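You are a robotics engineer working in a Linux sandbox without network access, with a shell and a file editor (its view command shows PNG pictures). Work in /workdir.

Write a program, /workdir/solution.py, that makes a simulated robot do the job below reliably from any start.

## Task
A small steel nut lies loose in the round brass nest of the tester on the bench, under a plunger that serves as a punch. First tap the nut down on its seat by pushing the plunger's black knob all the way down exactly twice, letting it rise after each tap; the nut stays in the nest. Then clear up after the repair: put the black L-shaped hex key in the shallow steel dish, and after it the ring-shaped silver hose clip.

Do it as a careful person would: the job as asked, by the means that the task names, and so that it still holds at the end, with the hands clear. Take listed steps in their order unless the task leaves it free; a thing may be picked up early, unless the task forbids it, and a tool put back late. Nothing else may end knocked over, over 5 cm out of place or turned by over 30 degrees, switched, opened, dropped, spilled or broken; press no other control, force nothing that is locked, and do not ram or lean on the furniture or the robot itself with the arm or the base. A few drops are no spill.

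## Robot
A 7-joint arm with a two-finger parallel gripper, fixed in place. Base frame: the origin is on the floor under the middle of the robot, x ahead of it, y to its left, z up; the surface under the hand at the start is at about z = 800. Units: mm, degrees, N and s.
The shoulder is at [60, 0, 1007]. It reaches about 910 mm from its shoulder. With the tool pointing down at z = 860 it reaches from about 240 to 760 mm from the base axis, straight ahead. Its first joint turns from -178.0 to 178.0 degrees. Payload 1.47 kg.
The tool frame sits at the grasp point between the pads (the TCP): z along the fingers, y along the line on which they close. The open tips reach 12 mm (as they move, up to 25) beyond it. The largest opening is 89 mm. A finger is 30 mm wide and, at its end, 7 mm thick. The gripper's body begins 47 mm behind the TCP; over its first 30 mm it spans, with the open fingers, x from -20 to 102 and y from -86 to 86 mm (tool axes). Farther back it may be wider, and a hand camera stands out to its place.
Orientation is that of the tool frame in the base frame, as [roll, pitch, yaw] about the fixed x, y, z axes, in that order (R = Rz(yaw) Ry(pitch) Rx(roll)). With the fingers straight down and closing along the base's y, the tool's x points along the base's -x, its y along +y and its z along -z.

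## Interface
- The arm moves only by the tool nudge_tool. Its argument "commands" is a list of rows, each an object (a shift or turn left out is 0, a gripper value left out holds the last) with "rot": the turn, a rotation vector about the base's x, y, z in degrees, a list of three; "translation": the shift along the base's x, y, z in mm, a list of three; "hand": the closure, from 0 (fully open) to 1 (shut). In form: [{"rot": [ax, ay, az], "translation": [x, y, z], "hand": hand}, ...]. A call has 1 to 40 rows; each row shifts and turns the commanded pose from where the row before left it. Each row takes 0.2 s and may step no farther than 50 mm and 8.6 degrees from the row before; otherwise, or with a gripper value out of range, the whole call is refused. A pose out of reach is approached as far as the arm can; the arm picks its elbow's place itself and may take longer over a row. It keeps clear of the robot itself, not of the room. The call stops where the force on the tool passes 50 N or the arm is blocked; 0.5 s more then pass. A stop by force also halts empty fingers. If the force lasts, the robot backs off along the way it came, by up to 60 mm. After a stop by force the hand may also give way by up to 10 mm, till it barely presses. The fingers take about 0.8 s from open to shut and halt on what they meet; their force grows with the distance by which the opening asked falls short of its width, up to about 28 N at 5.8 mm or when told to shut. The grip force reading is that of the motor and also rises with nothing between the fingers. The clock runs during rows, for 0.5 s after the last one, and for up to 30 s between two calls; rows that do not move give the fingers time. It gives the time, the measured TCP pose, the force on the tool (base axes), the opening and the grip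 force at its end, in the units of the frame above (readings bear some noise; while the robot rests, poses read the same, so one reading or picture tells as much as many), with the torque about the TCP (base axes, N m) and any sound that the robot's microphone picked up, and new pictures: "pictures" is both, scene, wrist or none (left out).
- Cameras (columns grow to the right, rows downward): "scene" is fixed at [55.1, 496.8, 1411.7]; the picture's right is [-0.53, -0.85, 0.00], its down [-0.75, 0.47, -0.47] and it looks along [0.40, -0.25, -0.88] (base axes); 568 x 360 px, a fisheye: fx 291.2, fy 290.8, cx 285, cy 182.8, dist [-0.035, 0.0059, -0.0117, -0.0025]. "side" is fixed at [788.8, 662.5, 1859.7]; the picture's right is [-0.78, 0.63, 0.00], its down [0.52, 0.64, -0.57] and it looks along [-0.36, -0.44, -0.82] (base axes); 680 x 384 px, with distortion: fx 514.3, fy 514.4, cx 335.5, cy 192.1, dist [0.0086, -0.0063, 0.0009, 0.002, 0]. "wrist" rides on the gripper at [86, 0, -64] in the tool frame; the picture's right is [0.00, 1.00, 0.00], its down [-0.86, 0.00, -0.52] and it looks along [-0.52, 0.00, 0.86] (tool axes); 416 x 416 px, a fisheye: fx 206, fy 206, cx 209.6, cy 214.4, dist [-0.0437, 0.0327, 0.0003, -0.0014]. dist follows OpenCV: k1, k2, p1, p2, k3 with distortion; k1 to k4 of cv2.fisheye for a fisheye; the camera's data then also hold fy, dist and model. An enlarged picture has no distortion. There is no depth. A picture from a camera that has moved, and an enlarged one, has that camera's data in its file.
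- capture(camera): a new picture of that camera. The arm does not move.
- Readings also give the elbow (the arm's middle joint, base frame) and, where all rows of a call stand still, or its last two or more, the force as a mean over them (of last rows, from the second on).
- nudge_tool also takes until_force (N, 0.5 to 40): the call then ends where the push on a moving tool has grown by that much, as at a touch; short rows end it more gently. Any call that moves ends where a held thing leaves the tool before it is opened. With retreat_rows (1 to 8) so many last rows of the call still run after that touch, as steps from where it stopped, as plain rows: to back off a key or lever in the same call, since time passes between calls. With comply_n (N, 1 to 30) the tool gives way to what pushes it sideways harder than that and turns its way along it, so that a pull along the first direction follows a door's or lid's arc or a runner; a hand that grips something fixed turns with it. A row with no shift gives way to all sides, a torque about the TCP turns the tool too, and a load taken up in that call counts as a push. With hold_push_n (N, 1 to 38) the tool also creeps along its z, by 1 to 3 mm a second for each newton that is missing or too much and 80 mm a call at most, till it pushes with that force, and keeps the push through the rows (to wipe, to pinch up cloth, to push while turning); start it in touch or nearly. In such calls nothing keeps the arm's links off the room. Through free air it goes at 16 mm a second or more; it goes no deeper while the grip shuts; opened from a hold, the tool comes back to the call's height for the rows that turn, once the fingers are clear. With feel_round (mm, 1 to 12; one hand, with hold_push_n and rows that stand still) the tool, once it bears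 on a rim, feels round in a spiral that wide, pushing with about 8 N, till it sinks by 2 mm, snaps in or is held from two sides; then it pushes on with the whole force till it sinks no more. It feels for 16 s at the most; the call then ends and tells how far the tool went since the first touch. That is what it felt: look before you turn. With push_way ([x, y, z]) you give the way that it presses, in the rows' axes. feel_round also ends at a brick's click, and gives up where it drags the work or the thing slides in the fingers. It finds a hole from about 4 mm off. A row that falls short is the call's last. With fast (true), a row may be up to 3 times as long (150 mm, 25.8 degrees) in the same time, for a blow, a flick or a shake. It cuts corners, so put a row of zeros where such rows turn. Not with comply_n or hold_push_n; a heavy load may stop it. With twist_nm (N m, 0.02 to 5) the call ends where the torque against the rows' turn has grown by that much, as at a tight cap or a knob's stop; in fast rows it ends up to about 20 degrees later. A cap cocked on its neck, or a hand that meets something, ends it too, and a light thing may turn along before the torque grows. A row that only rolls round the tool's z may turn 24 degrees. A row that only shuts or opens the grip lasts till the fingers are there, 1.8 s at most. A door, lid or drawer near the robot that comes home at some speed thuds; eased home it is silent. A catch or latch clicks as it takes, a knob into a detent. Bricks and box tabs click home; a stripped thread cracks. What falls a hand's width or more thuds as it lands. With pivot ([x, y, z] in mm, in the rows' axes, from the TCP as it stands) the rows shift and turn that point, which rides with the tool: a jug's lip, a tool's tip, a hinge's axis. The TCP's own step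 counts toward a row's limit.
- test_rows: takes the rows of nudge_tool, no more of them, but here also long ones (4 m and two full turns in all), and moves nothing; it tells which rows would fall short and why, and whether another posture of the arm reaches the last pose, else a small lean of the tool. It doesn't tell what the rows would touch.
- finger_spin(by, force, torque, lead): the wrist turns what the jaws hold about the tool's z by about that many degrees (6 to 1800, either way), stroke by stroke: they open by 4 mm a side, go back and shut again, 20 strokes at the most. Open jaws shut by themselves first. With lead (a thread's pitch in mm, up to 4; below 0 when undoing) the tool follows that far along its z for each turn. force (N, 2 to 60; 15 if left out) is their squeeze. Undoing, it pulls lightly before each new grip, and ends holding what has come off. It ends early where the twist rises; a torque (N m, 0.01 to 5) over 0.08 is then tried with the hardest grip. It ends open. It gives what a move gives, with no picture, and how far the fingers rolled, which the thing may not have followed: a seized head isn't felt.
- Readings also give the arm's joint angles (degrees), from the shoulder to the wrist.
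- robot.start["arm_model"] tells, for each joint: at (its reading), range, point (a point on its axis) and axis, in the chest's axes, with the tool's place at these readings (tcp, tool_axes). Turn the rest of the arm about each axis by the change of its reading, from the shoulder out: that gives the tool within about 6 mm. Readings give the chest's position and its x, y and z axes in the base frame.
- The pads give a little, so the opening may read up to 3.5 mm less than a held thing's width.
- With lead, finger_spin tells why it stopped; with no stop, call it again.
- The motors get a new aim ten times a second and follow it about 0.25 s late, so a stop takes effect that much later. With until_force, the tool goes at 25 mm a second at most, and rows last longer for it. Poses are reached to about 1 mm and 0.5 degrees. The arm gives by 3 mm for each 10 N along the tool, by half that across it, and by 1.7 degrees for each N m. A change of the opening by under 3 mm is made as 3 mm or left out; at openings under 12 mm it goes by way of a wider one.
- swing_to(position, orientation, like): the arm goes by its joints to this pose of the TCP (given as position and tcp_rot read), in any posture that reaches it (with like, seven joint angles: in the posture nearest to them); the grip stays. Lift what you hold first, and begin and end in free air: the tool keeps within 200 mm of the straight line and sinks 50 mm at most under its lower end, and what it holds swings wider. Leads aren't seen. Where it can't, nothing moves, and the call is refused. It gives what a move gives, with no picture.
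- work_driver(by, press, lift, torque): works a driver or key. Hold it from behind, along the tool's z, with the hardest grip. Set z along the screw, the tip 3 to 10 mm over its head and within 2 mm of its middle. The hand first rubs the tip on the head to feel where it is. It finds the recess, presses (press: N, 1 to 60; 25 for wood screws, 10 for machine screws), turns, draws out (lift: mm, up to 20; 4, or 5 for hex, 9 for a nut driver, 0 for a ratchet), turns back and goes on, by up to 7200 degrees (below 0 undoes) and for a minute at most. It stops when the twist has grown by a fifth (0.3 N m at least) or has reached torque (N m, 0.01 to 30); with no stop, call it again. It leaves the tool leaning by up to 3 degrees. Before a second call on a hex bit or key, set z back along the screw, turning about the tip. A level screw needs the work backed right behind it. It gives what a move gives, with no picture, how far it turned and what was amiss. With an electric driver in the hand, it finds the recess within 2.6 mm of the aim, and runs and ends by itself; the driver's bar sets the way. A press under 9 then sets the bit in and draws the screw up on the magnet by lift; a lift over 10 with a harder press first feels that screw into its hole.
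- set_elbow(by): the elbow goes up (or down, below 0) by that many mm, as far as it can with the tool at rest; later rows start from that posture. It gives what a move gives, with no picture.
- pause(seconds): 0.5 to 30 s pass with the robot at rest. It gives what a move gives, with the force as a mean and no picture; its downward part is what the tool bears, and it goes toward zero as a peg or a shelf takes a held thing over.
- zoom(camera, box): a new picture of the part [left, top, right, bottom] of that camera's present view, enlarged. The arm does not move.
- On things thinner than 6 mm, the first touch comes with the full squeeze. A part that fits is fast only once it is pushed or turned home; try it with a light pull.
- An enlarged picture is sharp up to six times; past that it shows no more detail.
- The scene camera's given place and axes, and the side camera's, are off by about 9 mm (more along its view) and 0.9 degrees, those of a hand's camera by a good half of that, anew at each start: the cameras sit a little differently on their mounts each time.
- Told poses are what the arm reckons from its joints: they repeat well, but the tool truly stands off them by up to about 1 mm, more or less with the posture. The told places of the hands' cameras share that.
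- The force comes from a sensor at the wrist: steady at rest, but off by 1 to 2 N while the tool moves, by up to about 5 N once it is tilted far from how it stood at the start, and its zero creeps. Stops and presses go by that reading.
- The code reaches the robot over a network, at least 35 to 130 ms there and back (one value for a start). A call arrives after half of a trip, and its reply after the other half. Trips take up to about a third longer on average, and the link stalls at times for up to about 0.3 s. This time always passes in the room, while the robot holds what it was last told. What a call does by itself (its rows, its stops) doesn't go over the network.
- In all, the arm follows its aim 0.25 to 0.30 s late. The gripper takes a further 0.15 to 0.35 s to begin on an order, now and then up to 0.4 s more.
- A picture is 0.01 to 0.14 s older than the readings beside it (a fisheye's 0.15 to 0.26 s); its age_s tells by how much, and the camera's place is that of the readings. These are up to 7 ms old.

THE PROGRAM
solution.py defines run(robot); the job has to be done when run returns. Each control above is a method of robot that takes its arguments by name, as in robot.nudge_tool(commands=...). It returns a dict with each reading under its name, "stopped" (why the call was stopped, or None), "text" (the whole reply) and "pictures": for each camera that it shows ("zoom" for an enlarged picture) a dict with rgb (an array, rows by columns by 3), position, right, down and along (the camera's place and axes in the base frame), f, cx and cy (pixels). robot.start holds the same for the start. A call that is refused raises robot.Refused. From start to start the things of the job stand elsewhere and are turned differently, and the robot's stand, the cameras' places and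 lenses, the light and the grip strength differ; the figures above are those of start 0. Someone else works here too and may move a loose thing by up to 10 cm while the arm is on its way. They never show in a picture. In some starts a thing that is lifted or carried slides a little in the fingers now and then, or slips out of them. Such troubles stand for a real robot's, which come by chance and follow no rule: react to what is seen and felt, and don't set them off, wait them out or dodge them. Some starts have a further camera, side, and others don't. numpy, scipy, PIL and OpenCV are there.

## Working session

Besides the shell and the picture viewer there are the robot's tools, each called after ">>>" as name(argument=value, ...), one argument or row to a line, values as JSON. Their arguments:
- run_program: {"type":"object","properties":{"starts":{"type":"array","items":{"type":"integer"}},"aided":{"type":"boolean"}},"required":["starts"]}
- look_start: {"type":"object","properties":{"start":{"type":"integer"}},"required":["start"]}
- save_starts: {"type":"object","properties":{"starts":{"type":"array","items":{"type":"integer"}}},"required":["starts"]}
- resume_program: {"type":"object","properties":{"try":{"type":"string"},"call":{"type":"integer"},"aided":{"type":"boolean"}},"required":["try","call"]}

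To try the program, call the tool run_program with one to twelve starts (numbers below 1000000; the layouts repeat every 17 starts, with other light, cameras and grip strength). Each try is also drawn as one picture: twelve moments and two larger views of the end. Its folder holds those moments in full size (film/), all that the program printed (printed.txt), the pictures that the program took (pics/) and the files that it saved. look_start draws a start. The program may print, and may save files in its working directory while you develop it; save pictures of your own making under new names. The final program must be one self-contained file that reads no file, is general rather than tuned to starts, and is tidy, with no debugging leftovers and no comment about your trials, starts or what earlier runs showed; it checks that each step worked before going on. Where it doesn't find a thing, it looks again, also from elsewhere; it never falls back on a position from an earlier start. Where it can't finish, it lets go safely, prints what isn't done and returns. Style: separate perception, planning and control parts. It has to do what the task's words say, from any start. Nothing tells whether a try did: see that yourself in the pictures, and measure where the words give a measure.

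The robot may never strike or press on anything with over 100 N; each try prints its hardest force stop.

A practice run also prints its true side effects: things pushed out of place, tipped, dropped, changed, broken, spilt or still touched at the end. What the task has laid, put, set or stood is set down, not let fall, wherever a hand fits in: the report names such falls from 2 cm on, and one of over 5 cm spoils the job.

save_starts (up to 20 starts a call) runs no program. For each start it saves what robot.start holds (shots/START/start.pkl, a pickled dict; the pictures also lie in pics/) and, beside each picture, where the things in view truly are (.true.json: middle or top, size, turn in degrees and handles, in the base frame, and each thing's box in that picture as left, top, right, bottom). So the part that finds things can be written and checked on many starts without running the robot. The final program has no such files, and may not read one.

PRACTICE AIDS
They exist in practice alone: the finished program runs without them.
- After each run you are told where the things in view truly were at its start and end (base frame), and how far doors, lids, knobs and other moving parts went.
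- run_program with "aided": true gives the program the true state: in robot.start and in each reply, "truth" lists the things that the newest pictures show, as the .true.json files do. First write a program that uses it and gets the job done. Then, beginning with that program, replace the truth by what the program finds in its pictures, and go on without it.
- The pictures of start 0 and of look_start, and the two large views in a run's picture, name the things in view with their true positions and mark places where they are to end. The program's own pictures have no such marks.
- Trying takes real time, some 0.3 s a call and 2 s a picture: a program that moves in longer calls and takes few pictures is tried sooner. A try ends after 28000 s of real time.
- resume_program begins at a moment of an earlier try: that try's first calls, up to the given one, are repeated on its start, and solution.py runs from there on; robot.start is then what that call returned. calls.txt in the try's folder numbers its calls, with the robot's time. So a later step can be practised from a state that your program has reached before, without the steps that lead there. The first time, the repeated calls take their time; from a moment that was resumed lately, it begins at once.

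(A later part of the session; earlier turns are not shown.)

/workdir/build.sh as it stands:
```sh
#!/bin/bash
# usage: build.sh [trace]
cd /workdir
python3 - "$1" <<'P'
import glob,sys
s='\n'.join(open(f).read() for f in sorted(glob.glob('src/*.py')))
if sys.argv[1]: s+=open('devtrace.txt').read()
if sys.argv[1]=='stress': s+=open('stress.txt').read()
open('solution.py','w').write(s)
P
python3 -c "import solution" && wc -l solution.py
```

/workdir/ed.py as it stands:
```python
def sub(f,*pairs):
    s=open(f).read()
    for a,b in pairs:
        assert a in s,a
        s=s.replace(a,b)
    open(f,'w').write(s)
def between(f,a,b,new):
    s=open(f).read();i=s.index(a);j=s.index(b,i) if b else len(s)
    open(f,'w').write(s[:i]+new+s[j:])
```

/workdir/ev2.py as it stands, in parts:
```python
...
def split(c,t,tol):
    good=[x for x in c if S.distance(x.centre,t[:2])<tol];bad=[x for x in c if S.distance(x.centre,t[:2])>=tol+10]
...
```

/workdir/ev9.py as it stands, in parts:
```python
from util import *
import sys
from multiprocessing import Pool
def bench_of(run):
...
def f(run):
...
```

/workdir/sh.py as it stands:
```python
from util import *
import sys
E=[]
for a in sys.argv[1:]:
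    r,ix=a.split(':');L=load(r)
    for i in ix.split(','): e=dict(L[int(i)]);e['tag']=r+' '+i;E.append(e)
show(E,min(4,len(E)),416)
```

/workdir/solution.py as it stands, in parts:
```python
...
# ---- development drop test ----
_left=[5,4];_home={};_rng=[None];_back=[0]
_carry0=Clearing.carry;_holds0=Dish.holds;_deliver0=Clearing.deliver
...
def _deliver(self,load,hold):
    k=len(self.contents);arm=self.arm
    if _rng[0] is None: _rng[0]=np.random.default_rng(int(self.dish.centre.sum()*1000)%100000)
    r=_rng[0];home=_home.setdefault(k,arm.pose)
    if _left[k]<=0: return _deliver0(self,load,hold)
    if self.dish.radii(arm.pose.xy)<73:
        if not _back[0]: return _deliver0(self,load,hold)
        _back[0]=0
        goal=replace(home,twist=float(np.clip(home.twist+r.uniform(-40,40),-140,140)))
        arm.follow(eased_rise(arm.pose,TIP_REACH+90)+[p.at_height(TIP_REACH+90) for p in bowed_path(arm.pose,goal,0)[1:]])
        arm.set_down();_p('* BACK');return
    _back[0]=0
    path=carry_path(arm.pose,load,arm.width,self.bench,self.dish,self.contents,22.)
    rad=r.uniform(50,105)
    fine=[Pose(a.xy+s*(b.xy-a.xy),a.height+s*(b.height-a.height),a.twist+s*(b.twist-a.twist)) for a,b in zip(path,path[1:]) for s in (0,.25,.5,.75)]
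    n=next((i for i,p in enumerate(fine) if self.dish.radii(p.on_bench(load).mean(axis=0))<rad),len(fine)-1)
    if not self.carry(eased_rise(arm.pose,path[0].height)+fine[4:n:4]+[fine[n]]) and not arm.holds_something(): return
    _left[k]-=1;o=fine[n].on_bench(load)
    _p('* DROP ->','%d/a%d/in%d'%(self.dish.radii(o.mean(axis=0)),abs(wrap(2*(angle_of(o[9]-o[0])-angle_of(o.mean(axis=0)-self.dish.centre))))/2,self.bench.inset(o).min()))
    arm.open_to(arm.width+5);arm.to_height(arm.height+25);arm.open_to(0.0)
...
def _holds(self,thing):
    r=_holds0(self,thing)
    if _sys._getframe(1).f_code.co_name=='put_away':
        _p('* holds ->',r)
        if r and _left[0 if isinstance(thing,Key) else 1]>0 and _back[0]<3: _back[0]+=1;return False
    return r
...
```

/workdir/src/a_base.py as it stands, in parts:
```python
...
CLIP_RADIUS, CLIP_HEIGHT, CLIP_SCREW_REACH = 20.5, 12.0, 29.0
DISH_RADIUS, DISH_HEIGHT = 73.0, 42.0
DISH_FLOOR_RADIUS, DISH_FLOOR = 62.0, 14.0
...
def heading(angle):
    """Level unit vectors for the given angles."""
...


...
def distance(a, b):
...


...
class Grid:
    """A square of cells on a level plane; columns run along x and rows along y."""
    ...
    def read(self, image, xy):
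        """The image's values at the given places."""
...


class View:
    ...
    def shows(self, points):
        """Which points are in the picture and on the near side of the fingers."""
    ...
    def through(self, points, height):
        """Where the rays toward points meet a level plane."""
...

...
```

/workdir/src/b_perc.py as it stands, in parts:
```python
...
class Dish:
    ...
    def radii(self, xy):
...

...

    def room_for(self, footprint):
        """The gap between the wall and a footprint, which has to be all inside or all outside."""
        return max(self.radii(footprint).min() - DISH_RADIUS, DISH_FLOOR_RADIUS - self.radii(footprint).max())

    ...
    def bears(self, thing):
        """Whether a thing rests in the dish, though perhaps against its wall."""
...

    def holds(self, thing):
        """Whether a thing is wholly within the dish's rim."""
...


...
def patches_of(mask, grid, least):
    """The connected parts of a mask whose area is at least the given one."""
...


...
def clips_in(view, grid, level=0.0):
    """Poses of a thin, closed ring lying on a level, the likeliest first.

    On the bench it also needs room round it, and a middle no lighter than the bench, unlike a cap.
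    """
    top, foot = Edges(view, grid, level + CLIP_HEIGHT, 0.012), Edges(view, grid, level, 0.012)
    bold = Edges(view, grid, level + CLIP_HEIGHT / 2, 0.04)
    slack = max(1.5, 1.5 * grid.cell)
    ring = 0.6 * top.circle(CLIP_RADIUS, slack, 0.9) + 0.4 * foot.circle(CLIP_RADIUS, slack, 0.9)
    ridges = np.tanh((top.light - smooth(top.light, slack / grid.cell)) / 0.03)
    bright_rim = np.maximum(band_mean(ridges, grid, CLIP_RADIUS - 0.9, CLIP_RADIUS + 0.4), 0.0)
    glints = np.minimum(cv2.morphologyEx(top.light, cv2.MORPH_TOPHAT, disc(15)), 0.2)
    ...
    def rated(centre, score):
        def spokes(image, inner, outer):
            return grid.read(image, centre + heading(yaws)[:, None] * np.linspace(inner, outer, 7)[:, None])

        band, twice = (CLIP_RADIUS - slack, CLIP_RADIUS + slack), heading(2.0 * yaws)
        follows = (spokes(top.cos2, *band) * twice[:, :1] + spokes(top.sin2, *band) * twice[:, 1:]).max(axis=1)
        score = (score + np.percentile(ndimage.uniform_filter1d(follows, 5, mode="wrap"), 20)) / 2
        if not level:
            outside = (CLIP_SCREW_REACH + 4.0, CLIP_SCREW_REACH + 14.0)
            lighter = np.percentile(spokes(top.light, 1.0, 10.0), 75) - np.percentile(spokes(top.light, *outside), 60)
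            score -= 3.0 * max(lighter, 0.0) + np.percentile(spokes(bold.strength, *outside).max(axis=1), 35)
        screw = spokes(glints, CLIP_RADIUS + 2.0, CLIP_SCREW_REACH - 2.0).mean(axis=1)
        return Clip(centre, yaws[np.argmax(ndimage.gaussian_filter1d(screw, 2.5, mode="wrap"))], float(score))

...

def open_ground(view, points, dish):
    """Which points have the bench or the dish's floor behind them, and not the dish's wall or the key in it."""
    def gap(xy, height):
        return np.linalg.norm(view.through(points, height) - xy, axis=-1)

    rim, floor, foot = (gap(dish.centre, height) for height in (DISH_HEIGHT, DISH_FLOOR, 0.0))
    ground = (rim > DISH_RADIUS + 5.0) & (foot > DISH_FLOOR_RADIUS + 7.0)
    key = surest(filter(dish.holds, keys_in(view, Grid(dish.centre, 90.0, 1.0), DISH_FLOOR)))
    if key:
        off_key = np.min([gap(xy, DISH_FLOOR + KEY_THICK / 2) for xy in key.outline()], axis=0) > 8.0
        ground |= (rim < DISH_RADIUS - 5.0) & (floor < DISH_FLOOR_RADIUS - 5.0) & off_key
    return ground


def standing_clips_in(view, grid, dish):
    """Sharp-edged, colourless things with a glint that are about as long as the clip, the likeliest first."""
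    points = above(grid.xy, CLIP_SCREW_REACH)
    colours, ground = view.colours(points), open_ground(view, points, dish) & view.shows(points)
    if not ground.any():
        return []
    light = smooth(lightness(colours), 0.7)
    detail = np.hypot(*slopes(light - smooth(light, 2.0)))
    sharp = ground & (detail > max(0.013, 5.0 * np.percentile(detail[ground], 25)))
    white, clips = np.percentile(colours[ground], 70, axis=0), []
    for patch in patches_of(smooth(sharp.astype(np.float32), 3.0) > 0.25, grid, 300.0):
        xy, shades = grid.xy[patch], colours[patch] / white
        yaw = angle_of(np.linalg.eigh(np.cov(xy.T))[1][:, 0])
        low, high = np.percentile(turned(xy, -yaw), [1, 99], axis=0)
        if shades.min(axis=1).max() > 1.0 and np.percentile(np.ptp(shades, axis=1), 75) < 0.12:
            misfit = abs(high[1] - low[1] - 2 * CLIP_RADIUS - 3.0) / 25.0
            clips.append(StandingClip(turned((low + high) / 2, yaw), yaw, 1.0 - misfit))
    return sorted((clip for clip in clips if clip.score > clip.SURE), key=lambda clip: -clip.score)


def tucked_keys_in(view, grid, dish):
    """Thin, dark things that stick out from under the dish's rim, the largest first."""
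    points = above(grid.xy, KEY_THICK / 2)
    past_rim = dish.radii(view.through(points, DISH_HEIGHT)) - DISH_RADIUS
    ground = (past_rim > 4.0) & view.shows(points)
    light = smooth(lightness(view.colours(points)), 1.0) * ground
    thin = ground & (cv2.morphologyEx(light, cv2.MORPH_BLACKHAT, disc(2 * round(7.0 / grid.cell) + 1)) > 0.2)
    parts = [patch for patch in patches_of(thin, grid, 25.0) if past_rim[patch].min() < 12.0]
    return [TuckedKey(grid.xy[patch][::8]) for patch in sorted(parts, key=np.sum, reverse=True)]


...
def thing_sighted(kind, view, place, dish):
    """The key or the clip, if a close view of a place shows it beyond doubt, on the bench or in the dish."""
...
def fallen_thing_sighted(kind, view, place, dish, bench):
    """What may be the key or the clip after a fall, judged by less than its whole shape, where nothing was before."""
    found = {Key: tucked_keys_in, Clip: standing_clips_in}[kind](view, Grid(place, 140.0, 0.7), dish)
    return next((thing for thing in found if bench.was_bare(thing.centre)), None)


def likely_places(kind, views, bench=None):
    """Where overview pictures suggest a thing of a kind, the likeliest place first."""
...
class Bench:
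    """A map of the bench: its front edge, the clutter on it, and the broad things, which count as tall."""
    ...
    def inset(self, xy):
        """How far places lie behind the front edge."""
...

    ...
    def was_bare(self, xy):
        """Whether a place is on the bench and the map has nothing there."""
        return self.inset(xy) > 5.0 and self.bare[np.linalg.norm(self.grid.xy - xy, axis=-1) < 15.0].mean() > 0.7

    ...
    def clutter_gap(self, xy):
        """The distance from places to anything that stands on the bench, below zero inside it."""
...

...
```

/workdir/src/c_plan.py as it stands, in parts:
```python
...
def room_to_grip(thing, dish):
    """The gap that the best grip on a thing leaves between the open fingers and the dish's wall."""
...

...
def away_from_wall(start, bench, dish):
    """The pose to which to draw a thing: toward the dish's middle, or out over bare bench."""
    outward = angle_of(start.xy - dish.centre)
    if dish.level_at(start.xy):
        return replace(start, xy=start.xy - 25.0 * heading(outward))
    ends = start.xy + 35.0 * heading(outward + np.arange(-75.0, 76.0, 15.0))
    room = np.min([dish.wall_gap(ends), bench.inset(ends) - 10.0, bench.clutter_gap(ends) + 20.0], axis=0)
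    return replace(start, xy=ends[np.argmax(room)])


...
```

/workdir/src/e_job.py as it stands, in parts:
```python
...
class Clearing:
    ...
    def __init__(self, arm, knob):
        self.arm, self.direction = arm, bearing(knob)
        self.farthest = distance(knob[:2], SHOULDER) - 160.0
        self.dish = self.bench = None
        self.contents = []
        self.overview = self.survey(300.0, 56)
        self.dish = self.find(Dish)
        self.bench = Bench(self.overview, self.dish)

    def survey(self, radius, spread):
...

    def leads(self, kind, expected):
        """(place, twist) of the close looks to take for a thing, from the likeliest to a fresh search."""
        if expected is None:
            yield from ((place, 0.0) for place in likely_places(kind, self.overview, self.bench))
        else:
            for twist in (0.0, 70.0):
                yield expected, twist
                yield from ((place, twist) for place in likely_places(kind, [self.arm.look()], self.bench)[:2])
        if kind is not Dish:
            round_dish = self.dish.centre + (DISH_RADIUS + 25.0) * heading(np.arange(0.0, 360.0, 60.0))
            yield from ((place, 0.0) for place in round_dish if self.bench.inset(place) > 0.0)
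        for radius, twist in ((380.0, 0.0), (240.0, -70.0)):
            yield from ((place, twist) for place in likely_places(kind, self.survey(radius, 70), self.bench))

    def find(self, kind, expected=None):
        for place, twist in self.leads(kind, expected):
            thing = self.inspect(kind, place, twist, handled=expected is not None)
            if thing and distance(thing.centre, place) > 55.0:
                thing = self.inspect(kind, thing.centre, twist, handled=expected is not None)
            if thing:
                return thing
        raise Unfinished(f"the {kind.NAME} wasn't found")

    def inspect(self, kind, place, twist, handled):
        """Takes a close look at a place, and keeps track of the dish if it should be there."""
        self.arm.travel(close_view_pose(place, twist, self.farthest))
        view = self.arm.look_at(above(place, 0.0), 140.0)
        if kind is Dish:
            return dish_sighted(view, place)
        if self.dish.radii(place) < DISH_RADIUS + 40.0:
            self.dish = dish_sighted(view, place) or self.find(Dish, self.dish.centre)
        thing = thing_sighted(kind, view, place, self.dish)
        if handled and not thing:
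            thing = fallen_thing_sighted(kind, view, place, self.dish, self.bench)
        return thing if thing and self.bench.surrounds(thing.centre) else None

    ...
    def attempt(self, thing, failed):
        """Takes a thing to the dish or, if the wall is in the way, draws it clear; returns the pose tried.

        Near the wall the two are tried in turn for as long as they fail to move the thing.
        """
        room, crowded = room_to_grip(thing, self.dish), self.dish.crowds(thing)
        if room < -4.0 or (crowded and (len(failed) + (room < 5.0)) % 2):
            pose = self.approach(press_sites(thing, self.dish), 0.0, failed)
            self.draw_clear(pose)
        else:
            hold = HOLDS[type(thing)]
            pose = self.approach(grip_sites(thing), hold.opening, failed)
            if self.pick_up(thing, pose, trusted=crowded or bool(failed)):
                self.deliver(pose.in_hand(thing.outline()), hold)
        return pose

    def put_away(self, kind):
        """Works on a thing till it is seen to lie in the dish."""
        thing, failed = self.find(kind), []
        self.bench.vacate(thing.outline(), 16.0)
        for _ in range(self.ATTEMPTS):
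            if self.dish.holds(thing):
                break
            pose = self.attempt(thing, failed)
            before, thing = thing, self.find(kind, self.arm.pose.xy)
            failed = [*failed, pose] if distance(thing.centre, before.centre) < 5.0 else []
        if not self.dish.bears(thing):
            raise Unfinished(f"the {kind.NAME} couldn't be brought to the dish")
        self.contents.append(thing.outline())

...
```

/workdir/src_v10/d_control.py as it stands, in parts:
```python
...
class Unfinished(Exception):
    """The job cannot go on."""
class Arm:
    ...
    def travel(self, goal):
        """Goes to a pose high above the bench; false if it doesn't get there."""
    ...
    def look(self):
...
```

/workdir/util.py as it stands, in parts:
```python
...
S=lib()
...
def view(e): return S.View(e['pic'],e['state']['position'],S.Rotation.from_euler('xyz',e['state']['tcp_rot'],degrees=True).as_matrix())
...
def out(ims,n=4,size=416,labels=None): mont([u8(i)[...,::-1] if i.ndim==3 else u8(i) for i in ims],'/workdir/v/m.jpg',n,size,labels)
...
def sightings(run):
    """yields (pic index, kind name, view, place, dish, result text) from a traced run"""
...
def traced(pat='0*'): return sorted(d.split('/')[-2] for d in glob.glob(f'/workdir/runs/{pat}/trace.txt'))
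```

```bash
cd /workdir && python3 - <<'P'
from ed import *
sub('src/b_perc.py',('''    parts = [patch for patch in patches_of(thin, grid, 25.0) if past_rim[patch].min() < 12.0]
''','''    parts = [patch for patch in patches_of(thin, grid, 25.0)
             if past_rim[patch].min() < 12.0 and dish.radii(grid.xy[patch]).max() > DISH_RADIUS + 7.0]
'''))
between('src/e_job.py','    def leads(','        self.arm.travel(close_view_pose','''    def leads(self, kind, expected):
        """(place, twist, lenient) of the close looks to take for a thing, from the likeliest to a fresh search.

        The later looks for a thing that has been handled are lenient: it may have fallen and landed badly.
        """
        handled = expected is not None and kind is not Dish
        if expected is None:
            yield from ((place, 0.0, False) for place in likely_places(kind, self.overview, self.bench))
        else:
            for twist in (0.0, 70.0):
                yield expected, twist, False
                yield from ((place, twist, False) for place in likely_places(kind, [self.arm.look()], self.bench)[:2])
        if handled:
            round_dish = self.dish.centre + (DISH_RADIUS + 25.0) * heading(np.arange(0.0, 360.0, 60.0))
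            yield from ((place, 0.0, True) for place in (expected, *round_dish) if self.bench.inset(place) > 0.0)
        for radius, twist in ((380.0, 0.0), (240.0, -70.0)):
            yield from ((place, twist, handled) for place in likely_places(kind, self.survey(radius, 70), self.bench))

    def find(self, kind, expected=None):
        for place, twist, lenient in self.leads(kind, expected):
            thing = self.inspect(kind, place, twist, lenient)
            if thing and distance(thing.centre, place) > 55.0:
                thing = self.inspect(kind, thing.centre, twist, lenient)
            if thing:
                return thing
        raise Unfinished(f"the {kind.NAME} wasn't found")

    def inspect(self, kind, place, twist, lenient):
        """Takes a close look at a place, and keeps track of the dish if it should be there."""
''')
sub('src/e_job.py',('if handled and not thing:','if lenient and not thing:'))
sub('stress.txt',("if r and _left","if r and type(thing) in (Key,Clip) and _left"),("_left=[5,4]","_left=[5,5]"))
P
python3 - <<'P'
from ev9 import *
run='012_start14';b=bench_of(run)
for pic,k,v,place,dish,r in sightings(run):
    if pic in (36,38) and k=='Key':
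        for t in S.tucked_keys_in(v,S.Grid(place,140,.7),dish): print(pic,t.centre,len(t.points),b.bare[np.linalg.norm(b.grid.xy-t.centre,axis=-1)<15].mean())
ims=[]
for run in traced('012*')+['010_start37','010_start25']:
    b=bench_of(run);dish=next(s for s in sightings(run) if s[4] is not None)[4]
    g=S.Grid(dish.centre,250,2);ims.append(np.dstack([b.grid.read(b.bare*255.,g.xy)]*2+[255.*(b.inset(g.xy)>0)]))
out(ims,4,250)
P
```

```text
36 [307.16  253.645] 100 0.6534090909090909
38 [305.71382979 248.85744681] 94 0.6647727272727273
```

View /workdir/v/m.jpg

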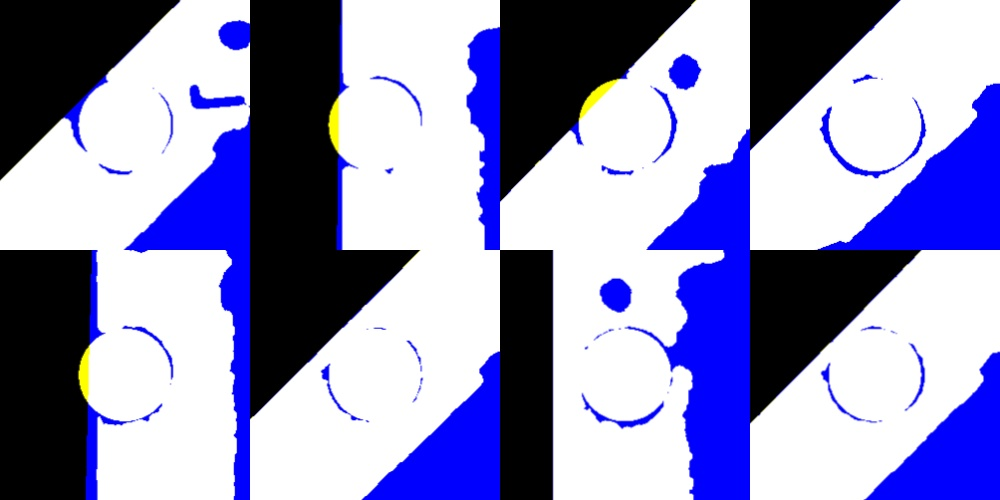

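```bash
cd /workdir && python3 - <<'P'
from ed import *
between('src/b_perc.py','        return self.inset(xy) > 5.0 and self.bare','    def vacate','''        return self.inset(xy) > 5.0 and self.clutter_gap(xy[None])[0] > 0.0

''')
P
./build.sh stress
```

```text
1387 solution.py
```

>>> run_program(
  starts=[0,3,4,7,11,14,15],
  aided=true,
)

```text
start 0: the program ran to its end; ended at 694 s after 385 calls; force stops 0; side effects: none; picture: runs/013_start0/film.png
truly, at the start (base frame, mm): tester plunger middle [728.0, 318.0, 1006.0], slid to -0.0 (shut 0.0, open 62.0); hex key middle [420.0, 279.0, 802.0], turned 175.0 degrees; steel parts dish middle [235.0, 340.0, 821.0], turned -148.0 degrees; hose clip middle [459.0, 158.0, 806.0], turned -100.0 degrees
truly, at the end (base frame, mm): tester plunger middle [728.0, 318.0, 1006.0], slid to -0.0 (shut 0.0, open 62.0); hex key middle [225.0, 347.0, 816.0], turned 142.0 degrees; steel parts dish middle [235.0, 340.0, 821.0], turned -148.0 degrees; hose clip middle [408.0, 351.0, 819.0], turned -142.0 degrees; sponge middle [551.0, 340.0, 816.0]; moulded cap middle [633.0, 209.0, 811.0], turned -45.0 degrees; moulded cap middle [693.0, 149.0, 811.0], turned -5.0 degrees
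truly, parts that move: tester plunger slides from 0 (shut) to 62 (open) mm: -0 at the start, -0 to 62 on the way, -0 at the end; tester reset button slides from 0 (shut) to 4 (open) mm: -0 at the start, -0 to -0 on the way, -0 at the end; tester power switch turns from 0 (shut) to 90 (open) degrees: 0 at the start, 0 to 0 on the way, 0 at the end; tester air valve turns from 0 (shut) to 90 (open) degrees: 0 at the start, 0 to 0 on the way, 0 at the end
Not done: the hose clip in the dish (the hose clip wasn't found).

start 3: the program ran to its end; ended at 397 s after 221 calls; force stops 0; side effects: hex key was dropped, not set down; hex key was let fall 77 cm into its place; picture: runs/013_start3/film.png
truly, at the start (base frame, mm): tester plunger middle [690.0, -240.0, 1006.0], slid to -0.0 (shut 0.0, open 62.0); hex key middle [399.0, -330.0, 802.0], turned -51.0 degrees; steel parts dish middle [403.0, 76.0, 821.0], turned 15.0 degrees; hose clip middle [387.0, -85.0, 806.0], turned 149.0 degrees
truly, at the end (base frame, mm): tester plunger middle [690.0, -240.0, 1006.0], slid to -0.0 (shut 0.0, open 62.0); hex key middle [154.0, 89.0, 48.0], turned -71.0 degrees; steel parts dish middle [403.0, 76.0, 821.0], turned 15.0 degrees; hose clip middle [387.0, -85.0, 806.0], turned 149.0 degrees; sponge middle [580.0, -100.0, 816.0]; M10 hex nut middle [690.0, -240.0, 853.0], turned -90.0 degrees; moulded cap middle [545.0, -250.0, 811.0], turned -90.0 degrees; tester power switch middle [670.0, -320.0, 857.0], turned to 0.0 degrees (shut 0.0, open 90.0); moulded cap middle [545.0, -335.0, 811.0], turned -50.0 degrees; tester reset button middle [789.0, -378.0, 930.0], slid to -0.0 (shut 0.0, open 4.0); tester air valve middle [670.0, -405.0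, 857.0], turned to 0.0 degrees (shut 0.0, open 90.0); moulded cap middle [545.0, -420.0, 811.0], turned -10.0 degrees
truly, parts that move: tester plunger slides from 0 (shut) to 62 (open) mm: -0 at the start, -0 to 62 on the way, -0 at the end; tester reset button slides from 0 (shut) to 4 (open) mm: -0 at the start, -0 to -0 on the way, -0 at the end; tester power switch turns from 0 (shut) to 90 (open) degrees: 0 at the start, 0 to 0 on the way, 0 at the end; tester air valve turns from 0 (shut) to 90 (open) degrees: 0 at the start, 0 to 0 on the way, 0 at the end
Not done: the hex key in the dish, the hose clip in the dish (the hex key wasn't found).

start 4: the program ran to its end; ended at 543 s after 268 calls; force stops 0; side effects: none; picture: runs/013_start4/film.png
truly, at the start (base frame, mm): tester plunger middle [640.0, -290.0, 1006.0], slid to -0.0 (shut 0.0, open 62.0); hex key middle [254.0, -348.0, 802.0], turned -171.0 degrees; steel parts dish middle [266.0, 132.0, 821.0], turned 74.0 degrees; hose clip middle [298.0, -147.0, 806.0], turned 44.0 degrees
truly, at the end (base frame, mm): tester plunger middle [640.0, -290.0, 1006.0], slid to -0.0 (shut 0.0, open 62.0); hex key middle [228.0, -352.0, 788.0], turned -139.0 degrees; steel parts dish middle [266.0, 132.0, 821.0], turned 74.0 degrees; hose clip middle [298.0, -147.0, 806.0], turned 44.0 degrees; moulded cap middle [495.0, -300.0, 811.0], turned -90.0 degrees; moulded cap middle [495.0, -385.0, 811.0], turned -50.0 degrees; moulded cap middle [495.0, -470.0, 811.0], turned -10.0 degrees; sponge middle [530.0, -150.0, 816.0]; tester power switch middle [620.0, -370.0, 857.0], turned to 0.0 degrees (shut 0.0, open 90.0)
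truly, parts that move: tester plunger slides from 0 (shut) to 62 (open) mm: -0 at the start, -0 to 62 on the way, -0 at the end; tester reset button slides from 0 (shut) to 4 (open) mm: -0 at the start, -0 to -0 on the way, -0 at the end; tester power switch turns from 0 (shut) to 90 (open) degrees: 0 at the start, 0 to 0 on the way, 0 at the end; tester air valve turns from 0 (shut) to 90 (open) degrees: 0 at the start, 0 to 0 on the way, 0 at the end
Not done: the hex key in the dish, the hose clip in the dish (the hex key wasn't found).

start 7: the program ran to its end; ended at 692 s after 355 calls; force stops 0; side effects: none; picture: runs/013_start7/film.png
truly, at the start (base frame, mm): tester plunger middle [640.0, -290.0, 1006.0], slid to -0.0 (shut 0.0, open 62.0); hex key middle [437.0, -212.0, 802.0], turned -91.0 degrees; steel parts dish middle [300.0, 128.0, 821.0], turned -33.0 degrees; hose clip middle [225.0, -91.0, 806.0], turned -160.0 degrees
truly, at the end (base frame, mm): tester plunger middle [640.0, -290.0, 1006.0], slid to -0.0 (shut 0.0, open 62.0); hex key middle [312.0, 169.0, 816.0], turned 58.0 degrees; steel parts dish middle [312.0, 159.0, 821.0], turned -23.0 degrees; hose clip middle [317.0, 102.0, 838.0], turned -167.0 degrees
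truly, parts that move: tester plunger slides from 0 (shut) to 62 (open) mm: -0 at the start, -0 to 62 on the way, -0 at the end; tester reset button slides from 0 (shut) to 4 (open) mm: -0 at the start, -0 to -0 on the way, -0 at the end; tester power switch turns from 0 (shut) to 90 (open) degrees: 0 at the start, 0 to 0 on the way, 0 at the end; tester air valve turns from 0 (shut) to 90 (open) degrees: 0 at the start, 0 to 0 on the way, 0 at the end; kitchen scale tare button slides from 0 (shut) to 2 (open) mm: -0 at the start, -0 to -0 on the way, -0 at the end
Done: the nut is tapped twice, and the hex key and the hose clip lie in the dish.

start 11: the program ran to its end; ended at 413 s after 219 calls; force stops 0; side effects: hose clip was let fall 4 cm into its place; picture: runs/013_start11/film.png
truly, at the start (base frame, mm): tester plunger middle [640.0, -190.0, 1006.0], slid to -0.0 (shut 0.0, open 62.0); hex key middle [365.0, -224.0, 802.0], turned 10.0 degrees; steel parts dish middle [276.0, 95.0, 821.0], turned -66.0 degrees; hose clip middle [284.0, -312.0, 806.0], turned -101.0 degrees
truly, at the end (base frame, mm): tester plunger middle [640.0, -190.0, 1006.0], slid to -0.0 (shut 0.0, open 62.0); hex key middle [258.0, 112.0, 816.0], turned -138.0 degrees; steel parts dish middle [276.0, 95.0, 821.0], turned -65.0 degrees; hose clip middle [284.0, 117.0, 819.0], turned 80.0 degrees; sponge middle [530.0, -50.0, 816.0]
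truly, parts that move: tester plunger slides from 0 (shut) to 62 (open) mm: -0 at the start, -0 to 62 on the way, -0 at the end; tester reset button slides from 0 (shut) to 4 (open) mm: -0 at the start, -0 to -0 on the way, -0 at the end; tester power switch turns from 0 (shut) to 90 (open) degrees: 0 at the start, 0 to 0 on the way, 0 at the end; tester air valve turns from 0 (shut) to 90 (open) degrees: 0 at the start, 0 to 0 on the way, 0 at the end
Done: the nut is tapped twice, and the hex key and the hose clip lie in the dish.

start 14: the program ran to its end; ended at 587 s after 329 calls; force stops 0; side effects: none; picture: runs/013_start14/film.png
truly, at the start (base frame, mm): tester plunger middle [693.0, 354.0, 1006.0], slid to -0.0 (shut 0.0, open 62.0); hex key middle [481.0, 36.0, 802.0], turned 37.0 degrees; steel parts dish middle [237.0, 303.0, 821.0], turned 81.0 degrees; hose clip middle [353.0, 194.0, 806.0], turned -24.0 degrees
truly, at the end (base frame, mm): tester plunger middle [693.0, 354.0, 1006.0], slid to -0.0 (shut 0.0, open 62.0); hex key middle [208.0, 300.0, 816.0], turned -148.0 degrees; steel parts dish middle [211.0, 300.0, 821.0], turned 85.0 degrees; hose clip middle [260.0, 304.0, 833.0], turned -99.0 degrees; sponge middle [516.0, 375.0, 816.0]
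truly, parts that move: tester plunger slides from 0 (shut) to 62 (open) mm: -0 at the start, -0 to 62 on the way, -0 at the end; tester reset button slides from 0 (shut) to 4 (open) mm: -0 at the start, -0 to -0 on the way, -0 at the end; tester power switch turns from 0 (shut) to 90 (open) degrees: 0 at the start, 0 to 0 on the way, 0 at the end; tester air valve turns from 0 (shut) to 90 (open) degrees: 0 at the start, 0 to 0 on the way, 0 at the end; kitchen scale tare button slides from 0 (shut) to 2 (open) mm: -0 at the start, -0 to -0 on the way, -0 at the end
Done: the nut is tapped twice, and the hex key and the hose clip lie in the dish.

start 15: the program ran to its end; ended at 642 s after 333 calls; force stops 0; side effects: none; picture: runs/013_start15/film.png
truly, at the start (base frame, mm): tester plunger middle [693.0, 354.0, 1006.0], slid to -0.0 (shut 0.0, open 62.0); hex key middle [472.0, 33.0, 802.0], turned -58.0 degrees; steel parts dish middle [170.0, 467.0, 821.0], turned -108.0 degrees; hose clip middle [518.0, 176.0, 806.0], turned -39.0 degrees
truly, at the end (base frame, mm): tester plunger middle [693.0, 354.0, 1006.0], slid to -0.0 (shut 0.0, open 62.0); hex key middle [182.0, 483.0, 816.0], turned 130.0 degrees; steel parts dish middle [170.0, 466.0, 821.0], turned -109.0 degrees; hose clip middle [186.0, 458.0, 820.0], turned -64.0 degrees; sponge middle [516.0, 375.0, 816.0]
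truly, parts that move: tester plunger slides from 0 (shut) to 62 (open) mm: -0 at the start, -0 to 62 on the way, -0 at the end; tester reset button slides from 0 (shut) to 4 (open) mm: -0 at the start, -0 to -0 on the way, -0 at the end; tester power switch turns from 0 (shut) to 90 (open) degrees: 0 at the start, 0 to 0 on the way, 0 at the end; tester air valve turns from 0 (shut) to 90 (open) degrees: 0 at the start, 0 to 0 on the way, 0 at the end
Done: the nut is tapped twice, and the hex key and the hose clip lie in the dish.
```

```bash
cd /workdir && python3 sm.py '013*' | sed 's/cal\[.*hT//' | cut -c1-420
```

```text
013_start0  (r194 z2 t0) K85 v0 pick5.9 
   DROP53/a21/in86 (r38 z31 t161) K90 V0 pick5.9 V0 (r3 z16 t180) K68#19 IN V0 pick5.9 SLIP@99z49 v49 BACK (r232 z2 t180) K90 v0 pick6.5 
   DROP90/a24/in132 (r106 z2 t0) K92 v0 pick6.5 
   DROP89/a85/in118 (r132 z2 t180) K91 v0 pick5.9 
   DROP102/a84/in110 (r74 z2 t0) K60#25 v4 DRAW (r109 z2 t0) K90 v0 pick5.9 
   DROP79/a76/in103 (r74 z2 t0) K-#27 K-#29 K-#30 K-#32 K-#33 TUCKED v4 DRAW (r109 z2 t0) K87 v0 pick5.9 SLIP@206z56 (r99 z14 t69) K65#35 K67#36 v-1 DRAW K62#37 v0 pick5.7 V0 (r10 z16 t0) K71 IN (r288 z6 t0) C82 v-5 pick41.3 
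   DROP57/a81/in62 (r20 z20 t172) C74 IN V13 DRAW (r9 z21 t177) C73 IN V0 pick42.1 SLIP@272z90 BACK (r226 z6 t0) C75 v-5 pick41.6 SLIP@285z55 (r181 z5 t175) C81 C78 v-5 pick42.1 
   DROP73/a75/in45 (r91 z19 t91) C-#45 C-#47 C-#48 C-#50 ST67 v-5 pick50.8 
   DROP70/a56/in131 (r173 z19 t91) C-#51 C-#53 C-#55 C-#56 C-#57 ST70 C-#58 C-#59 C-#60 C-#61 C-#62 ST00 C-#63 C-#70 C95 C-#72 C-#79
013_start11  (r331 z2 t0) K89 v0 pick5.9 
   DROP68/a70/in102 (r88 z14 t76) K75 v0 pick5.6 
   DROP69/a55/in120 (r96 z13 t86) K78 v0 pick5.0 
   DROP80/a21/in107 (r96 z13 t76) K77 v0 pick5.0 
   DROP67/a26/in94 (r98 z14 t113) K84 v0 pick5.6 
   DROP74/a10/in99 (r95 z14 t68) K68#22 v0 pick5.6 V0 (r7 z16 t0) K81 IN (r407 z6 t0) C89 v-5 pick41.9 
   DROP97/a28/in83 (r104 z5 t175) C85 C84 v-5 pick39.9 
   DROP54/a12/in90 (r34 z19 t175) C77 IN V11 DRAW (r12 z19 t175) C75 IN V11 DRAW (r23 z19 t175) C62#29 IN V11 DRAW C-#30 C70 IN (r24 z16 t0) K76
013_start14  (r361 z2 t0) K89 v0 notthere#17 pickFAIL (r309 z2 t0) K93 K89 v0 pick6.0 
   DROP86/a52/in73 (r141 z2 t180) K92 K86 v0 pick6.5 SLIP@96z55 (r61 z2 t0) K73 v4 DRAW (r79 z2 t0) K63#25 K78 v4 DRAW (r110 z2 t0) K86 v0 pick6.5 
   DROP57/a81/in99 (r54 z35 t157) K89 V0 pick6.5 SLIP@149z55 (r43 z33 t21) K64#30 K88 V0 pick6.0 V0 (r3 z16 t0) K74 IN V0 pick6.5 SLIP@178z89 BACK (r188 z3 t148) K79 K85 v0 pick5.3 
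   DROP58/a36/in105 (r127 z2 t180) K83 v0 pick6.5 
   DROP67/a31/in89 (r100 z13 t76) K64#37 v0 pick5.3 
   DROP64/a5/in70 (r48 z35 t155) K86 V5 DRAW K80 K89 V0 pick6.5 SLIP@252z54 (r43 z35 t157) K84 K88 V5 DRAW (r27 z31 t162) K81 V0 pick6.0 V0 (r3 z16 t180) K83 IN (r178 z6 t0) C79 v-5 pick42.0 
   DROP74/a88/in78 (r158 z6 t0) C88 C86 v-5 pick41.7 
   DROP74/a63/in93 (r49 z33 t81) C-#48 C-#50 C-#51 C-#53 ST52 IN (r3 z16 t180) K76
013_start15  (r528 z2 t0) K93 v0 notthere#17 pickFAIL (r539 z2 t0) K96 K93 v0 pick5.9 
   DROP67/a0/in136 (r42 z19 t83) K76 V0 pick4.7 V0 (r17 z16 t0) K92 IN V0 pick5.9 v0 BACK (r545 z2 t0) K92 v0 pick5.9 
   DROP75/a23/in137 (r96 z14 t65) K67#25 v0 pick5.6 
   DROP72/a21/in164 (r98 z13 t78) K70 v0 pick4.7 
   DROP80/a9/in135 (r98 z14 t72) K66#27 K-#28 K62#30 v0 pick5.6 
   DROP86/a12/in141 (r97 z14 t70) K72 K-#32 K69#34 v0 DRAW K73 v0 pick5.6 V0 (r11 z16 t0) K95 IN (r453 z6 t0) C90 v-5 pick41.2 
   DROP87/a58/in92 (r143 z19 t91) C-#38 C-#40 C-#42 ST74 C-#43 ST78 v-5 pick50.5 
   DROP98/a6/in96 (r137 z6 t0) C87 v-5 pick41.9 
   DROP69/a62/in80 (r21 z19 t175) C76 C66#46 IN V0 pick49.3 v4 BACK (r454 z5 t175) C93 v-4 pick41.9 
   DROP62/a78/in77 (r28 z20 t0) C68#48 IN V8 DRAW (r24 z20 t0) C76 IN V9 pickFAIL (r23 z20 t0) C74 IN V8 DRAW (r17 z20 t0) C85 IN (r20 z16 t0) K87
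013_start3  (r406 z2 t0) K90 v0 pick6.5 SLIP@65z48 (r204 z9 t8) K89 v0 pick5.9 
   DROP85/a24/in112 (r120 z2 t180) K87 K88 v0 pick5.9 SLIP@97z55 (r76 z2 t0) K86 v4 DRAW (r104 z2 t0) K86 v0 pick5.9 
   DROP93/a66/in60 (r115 z2 t180) K87 v0 pick6.5 
   DROP84/a50/in53 (r92 z2 t0) K88 v0 pick5.9 SLIP@152z55 (r111 z2 t0) K86 v0 pick5.9 SLIP@165z54 (r249 z-752 t180) K-#29 K-#31 K-#33 K-#34 K-#35 K-#36 K-#37 K-#38 K-#39 K-#46 K-#47 K-#54 K-#55
013_start4  (r480 z2 t0) K91 v0 pick6.0 
   DROP96/a13/in81 (r131 z2 t180) K93 K89 v0 pick6.0 SLIP@83z54 (r142 z2 t180) K96 K95 v0 pick6.0 
   DROP47/a51/in76 (r9 z16 t180) K93 IN V0 pick6.0 v0 BACK (r451 z2 t180) K88 v0 pick6.0 
   DROP63/a40/in103 (r32 z32 t160) K91 V0 pick6.5 V0 (r5 z16 t180) K87 IN V0 pick6.0 v0 BACK (r453 z2 t180) K78 v0 pick6.0 
   DROP52/a23/in93 (r40 z20 t113) K77 V0 pick5.5 SLIP@190z55 (r40 z19 t70) K-#30 K-#32 K61#33 IN V0 pick5.5 v0 BACK (r485 z-12 t92) K-#34 (r485 z-12 t95) K-#36 (r485 z-12 t94) K-#37 (r484 z-12 t96) K-#38 (r484 z-12 t98) K-#40 (r486 z-12 t84) K-#41 (r485 z-12 t93) K-#42 (r484 z-12 t97) K-#43 (r484 z-12 t96) K-#44 (r484 z-12 t98) K-#45 (r485 z-12 t93) K-#46 (r484 z-12 t95) K-#53 (r485 z-12 t91) K-#54 (r486 z-12 t84) K-
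013_start7  (r366 z2 t0) K91 v0 pick6.4 SLIP@65z23 (r376 z2 t0) K94 K92 v0 pick6.4 SLIP@81z29 (r190 z2 t0) K91 v0 pick6.0 SLIP@95z25 (r189 z2 t0) K91 v0 pick6.0 
   DROP102/a19/in125 (r117 z2 t0) K91 v0 pick6.4 
   DROP49/a39/in106 (r38 z19 t109) K70 IN V0 pick4.8 SLIP@138z90 BACK (r255 z2 t0) K87 v0 pick6.4 SLIP@152z27 (r203 z2 t0) K94 K89 v0 pick6.0 
   DROP70/a28/in121 (r45 z19 t98) K80 V19 DRAW (r48 z20 t63) K61#32 IN V0 pick5.6 v0 BACK (r349 z2 t0) K90 v0 pick6.0 SLIP@210z22 (r199 z2 t0) K93 v0 pick6.0 SLIP@224z22 (r195 z2 t0) K90 v0 pick6.0 SLIP@237z55 (r109 z2 t0) K73 v0 pick6.4 SLIP@250z54 (r110 z2 t0) K72 v0 pick6.4 SLIP@263z54 (r116 z2 t0) K-#40 K73 v0 pick6.0 
   DROP87/a32/in97 (r160 z2 t180) K95 K91 v0 pick6.0 
   DROP73/a12/in122 (r99 z14 t68) K67#46 K-#47 K65#49 K-#50 K-#51 K64#52 v0 pick5.6 V0 (r10 z16 t0) K88 IN (r264 z6 t0) C93 v-5 pick41.2 
   DROP77/a46/in89 (r57 z38 t57) C-#55 C-#57 C-#59 ST97 IN (r10 z16 t0) K86
```

```bash
cd /workdir && grep -B14 -A1 "^165 " runs/013_start3/trace.txt | grep -v test_rows | cut -c1-200 | grep "carry_path\|pick_up\|^165\|^164"; grep "inspect Clip" runs/013_start0/trace.txt | tail -15 | cut -c1-120; python3 sh.py 013_start0:51,57,58,62,63,71 013_start3:27 013_start14:53
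```

```text
164 nudge 1  t 283.5 [282.6  49.3 824.7] [180.   0. -60.] F [-1.7 -0.4  7. ] w 5.9 [ -2 -39  19 174  17  44  60] 
* pick_up Key([302.8  13.9],120.34,-1,0.86) Pose([282.   49.2],275.00,-72.16,0.00) -> True
* carry_path Pose([282.1  49. ],22.30,-72.10,0.00) arr 5.90 -> [Pose([282.1  49. ],80.00,-72.10,0.00),Pose([346.1  62.7],80.00,-82.33,0.00),Pose([394.1  73. ],80.00,-90.00,0.00),8]
165 nudge 7  t 285.8 [297.7  52.4 879.4] [180.   0. -62.] F [ 0.4 -0.5 -0.7] w 0.0 [ -4 -44  18 167  14  56  63] STOP stopped in row 7: the held thing left the tool; the commande
* inspect Clip [305.4 338.4] -> None
* inspect Clip [305.4 338.4] -> None
* inspect Clip [305.4 338.4] -> None
* inspect Clip [332.9 338.4] -> None
* inspect Clip [283.9 423.3] -> StandingClip([406.7 353.6],135.59,0.70)
* inspect Clip [406.7 353.6] -> None
* inspect Clip [185.9 423.3] -> None
* inspect Clip [136.9 338.4] -> None
* inspect Clip [185.9 253.5] -> None
* inspect Clip [283.9 253.5] -> StandingClip([401.9 345.5],-56.28,1.00)
* inspect Clip [401.9 345.5] -> None
* inspect Clip [156.3 346.6] -> None
* inspect Clip [332.3 520.6] -> None
* inspect Clip [396.3 344.3] -> None
* inspect Clip [396.6 343. ] -> None
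```

View /workdir/v/m.jpg

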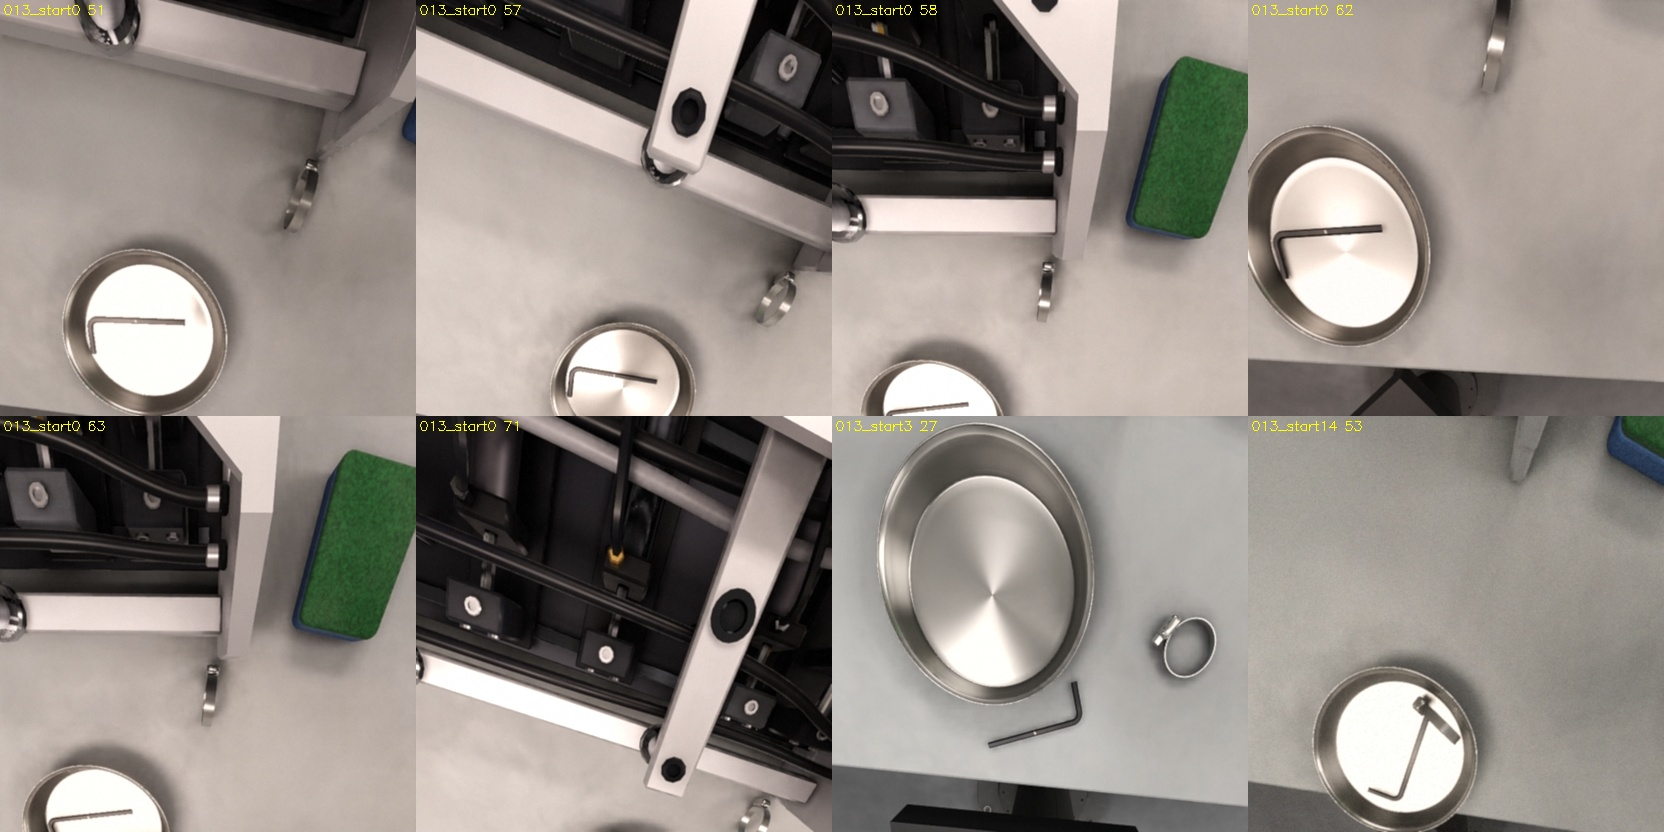

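```bash
cd /workdir && python3 - <<'P'
from ed import *
sub('src/b_perc.py',
('''        """The gap between the wall and a footprint, which has to be all inside or all outside."""
        return max(self.radii(footprint).min() - DISH_RADIUS, DISH_FLOOR_RADIUS - self.radii(footprint).max())''',
'''        """The gap between the wall and the fingers' footprint, which has to be all inside or all outside."""
        radii = self.radii(fingers)
        return max(radii.min() - (DISH_RADIUS + 4.0), DISH_FLOOR_RADIUS + 2.0 - radii.max())'''),
('def room_for(self, footprint)','def room_for(self, fingers)'),
('''def open_ground(view, points, dish):
    """Which points have the bench or the dish's floor behind them, and not the dish's wall or the key in it."""''',
'''def open_ground(view, points, dish, bench):
    """Which points have bare bench or the dish's floor behind them, and not the dish's wall or the key in it."""'''),
('''(foot > DISH_FLOOR_RADIUS + 7.0)
''','''(foot > DISH_FLOOR_RADIUS + 7.0) & bench.was_bare(view.through(points, 0.0))
'''),
('def standing_clips_in(view, grid, dish):','def standing_clips_in(view, grid, dish, bench):'),
('open_ground(view, points, dish) &','open_ground(view, points, dish, bench) &'),
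('def tucked_keys_in(view, grid, dish):','def tucked_keys_in(view, grid, dish, bench):'),
('(past_rim > 4.0) & view.shows(points)','(past_rim > 4.0) & view.shows(points) & bench.was_bare(grid.xy)'),
('''Grid(place, 140.0, 0.7), dish)
    return next((thing for thing in found if bench.was_bare(thing.centre)), None)''','''Grid(place, 140.0, 0.7), dish, bench)
    return found[0] if found else None'''),
('''        """Whether a place is on the bench and the map has nothing there."""
        return self.inset(xy) > 5.0 and self.clutter_gap(xy[None])[0] > 0.0''','''        """Which places are on the bench with nothing there on the map, whose outlines are a little generous."""
        return (self.inset(xy) > 5.0) & (self.clutter_gap(xy) > -4.0)'''),
('- 2 * CLIP_RADIUS - 3.0) / 25.0','- 2 * CLIP_RADIUS - 3.0) / 32.0'),
('''            score -= 3.0 * max(lighter, 0.0) + np''','''            score -= 3.0 * max(lighter, -0.5 - lighter, 0.0)
            score -= np'''),
('and a middle no lighter than the bench, unlike a cap.','and a middle as light as shaded bench, unlike a cap or a knob.'))
sub('src/c_plan.py',('start.xy - 25.0 * heading(outward)','start.xy - 20.0 * heading(outward)'))
sub('src/e_job.py',('room < -4.0 or (crowded and (len(failed) + (room < 5.0)) % 2)','room < -6.0 or (crowded and (len(failed) + (room < 0.0)) % 2)'),
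('''        self.bench = Bench(self.overview, self.dish)
''','''        self.dish_home = self.dish.centre
        self.bench = Bench(self.overview, self.dish)
'''),
('''        """Works on a thing till it is seen to lie in the dish."""''','''        """Works on a thing till it is seen to lie in the dish; it may stay leaning if the dish begins to shift."""'''),
('''            if self.dish.holds(thing):
                break''','''            if self.dish.holds(thing) or (self.dish.bears(thing) and self.dish.radii(self.dish_home) > 22.0):
                break'''))
sub('stress.txt',('goal=replace(home,twist=float(np.clip(home.twist+r.uniform(-40,40),-140,140)))','goal=replace(home,xy=home.xy-self.bench.front[:2]*max(0,80-self.bench.inset(home.xy)),twist=float(np.clip(home.twist+r.uniform(-40,40),-140,140)))'),
('if r and type(thing) in (Key,Clip) and','if r and type(thing) in (Key,Clip) and room_to_grip(thing,self)>0 and'),("rad=r.uniform(50,105)","rad=r.uniform(50 if k==0 or _left[k]==1 else 72,100)"))
P
cat > ev10.py <<'P'
from ev9 import *
def f(run):
    o=[];b=bench_of(run)
    for pic,k,v,place,dish,r in sightings(run):
        if dish is None or k=='Dish' or pic>80: continue
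        t=S.fallen_thing_sighted(S.Clip,v,place,dish,b)
        if t: o.append(f'{pic}{k[0]}'+('(%d %d)'%(*t.centre,)))
        elif k=='Clip' and r=='None': o.append(f'{pic}-')
        if k=='Clip' and r!='None':
            c=S.thing_sighted(S.Clip,v,place,dish);old=float(r.split(',')[-1][:-1])
            if c is None or abs(c.score-old)>.04: o.append(f'!{pic}:{old}->{c and round(c.score,2)}')
    return run+' '+' '.join(o)
if __name__=='__main__':
    for r in Pool(2).map(f,sum((traced(a) for a in sys.argv[1:]),[])): print(r[:400])
P
OMP_NUM_THREADS=1 python3 ev10.py '013*' '010*'
```

```text
013_start0 26K(467 156) 40C(245 318) 41C(234 328) 42C(414 198) 43C(332 193) 44C(333 187) 45C(281 261) 47C(282 260) 48C(280 260) 50C(281 261) 51C(403 348) 53C(402 350) 55C(402 349) 56C(404 349) 57C(403 351) 58C(408 350) 59- 60- 61- 62C(400 344) 63C(409 350) 70- !71:0.95->None 72C(408 349) 79C(409 348)
013_start11 25C(358 28) 26C(361 31) 27C(304 77) 28C(288 92) 29C(280 110) 30C(276 123) 32C(282 117) 33K(273 112)
013_start14 46C(352 246) 47C(357 241) 48C(258 305) 50C(257 299) 51C(256 298) 53C(258 305) 54K(256 295)
013_start15 16K(452 43) 28K(209 624) 38C(193 326) 40C(191 327) 42C(192 327) 43C(192 324) 44C(218 343) 45C(167 445) 46C(166 447) 48C(165 440) 49C(170 445) 50C(170 444) 51C(185 459) 52K(185 454)
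013_start3 47K(513 -27)
013_start4 22K(211 223) 29K(212 221) 30K(209 43) 32K(210 221)
013_start7 55C(316 111) 57C(317 113) 59C(316 112) 60K(316 115)
010_start25 23C(203 413) 24K(204 413)
010_start27 20C(118 397) 21K(112 397)
010_start28 20C(260 100) 21K(260 100)
010_start31 24C(328 229) 26C(323 233) 28C(326 230) 35C(329 227) 42C(330 225)
010_start32 20C(181 483) 21K(181 483)
010_start33 20C(257 245) 21K(256 244)
010_start34 20C(241 320) 21K(241 322)
010_start37 23C(420 67) 24K(419 68)
010_start41 27C(312 162) 28K(303 147)
010_start44 20C(116 398) 21K(115 399)
```

```bash
cd /workdir && sed -i 's/(self.inset(xy) > 5.0) \& (self.clutter_gap/(self.inset(xy) > 15.0) \& (self.clutter_gap/' src/b_perc.py && ./build.sh stress
```

```text
1390 solution.py
```

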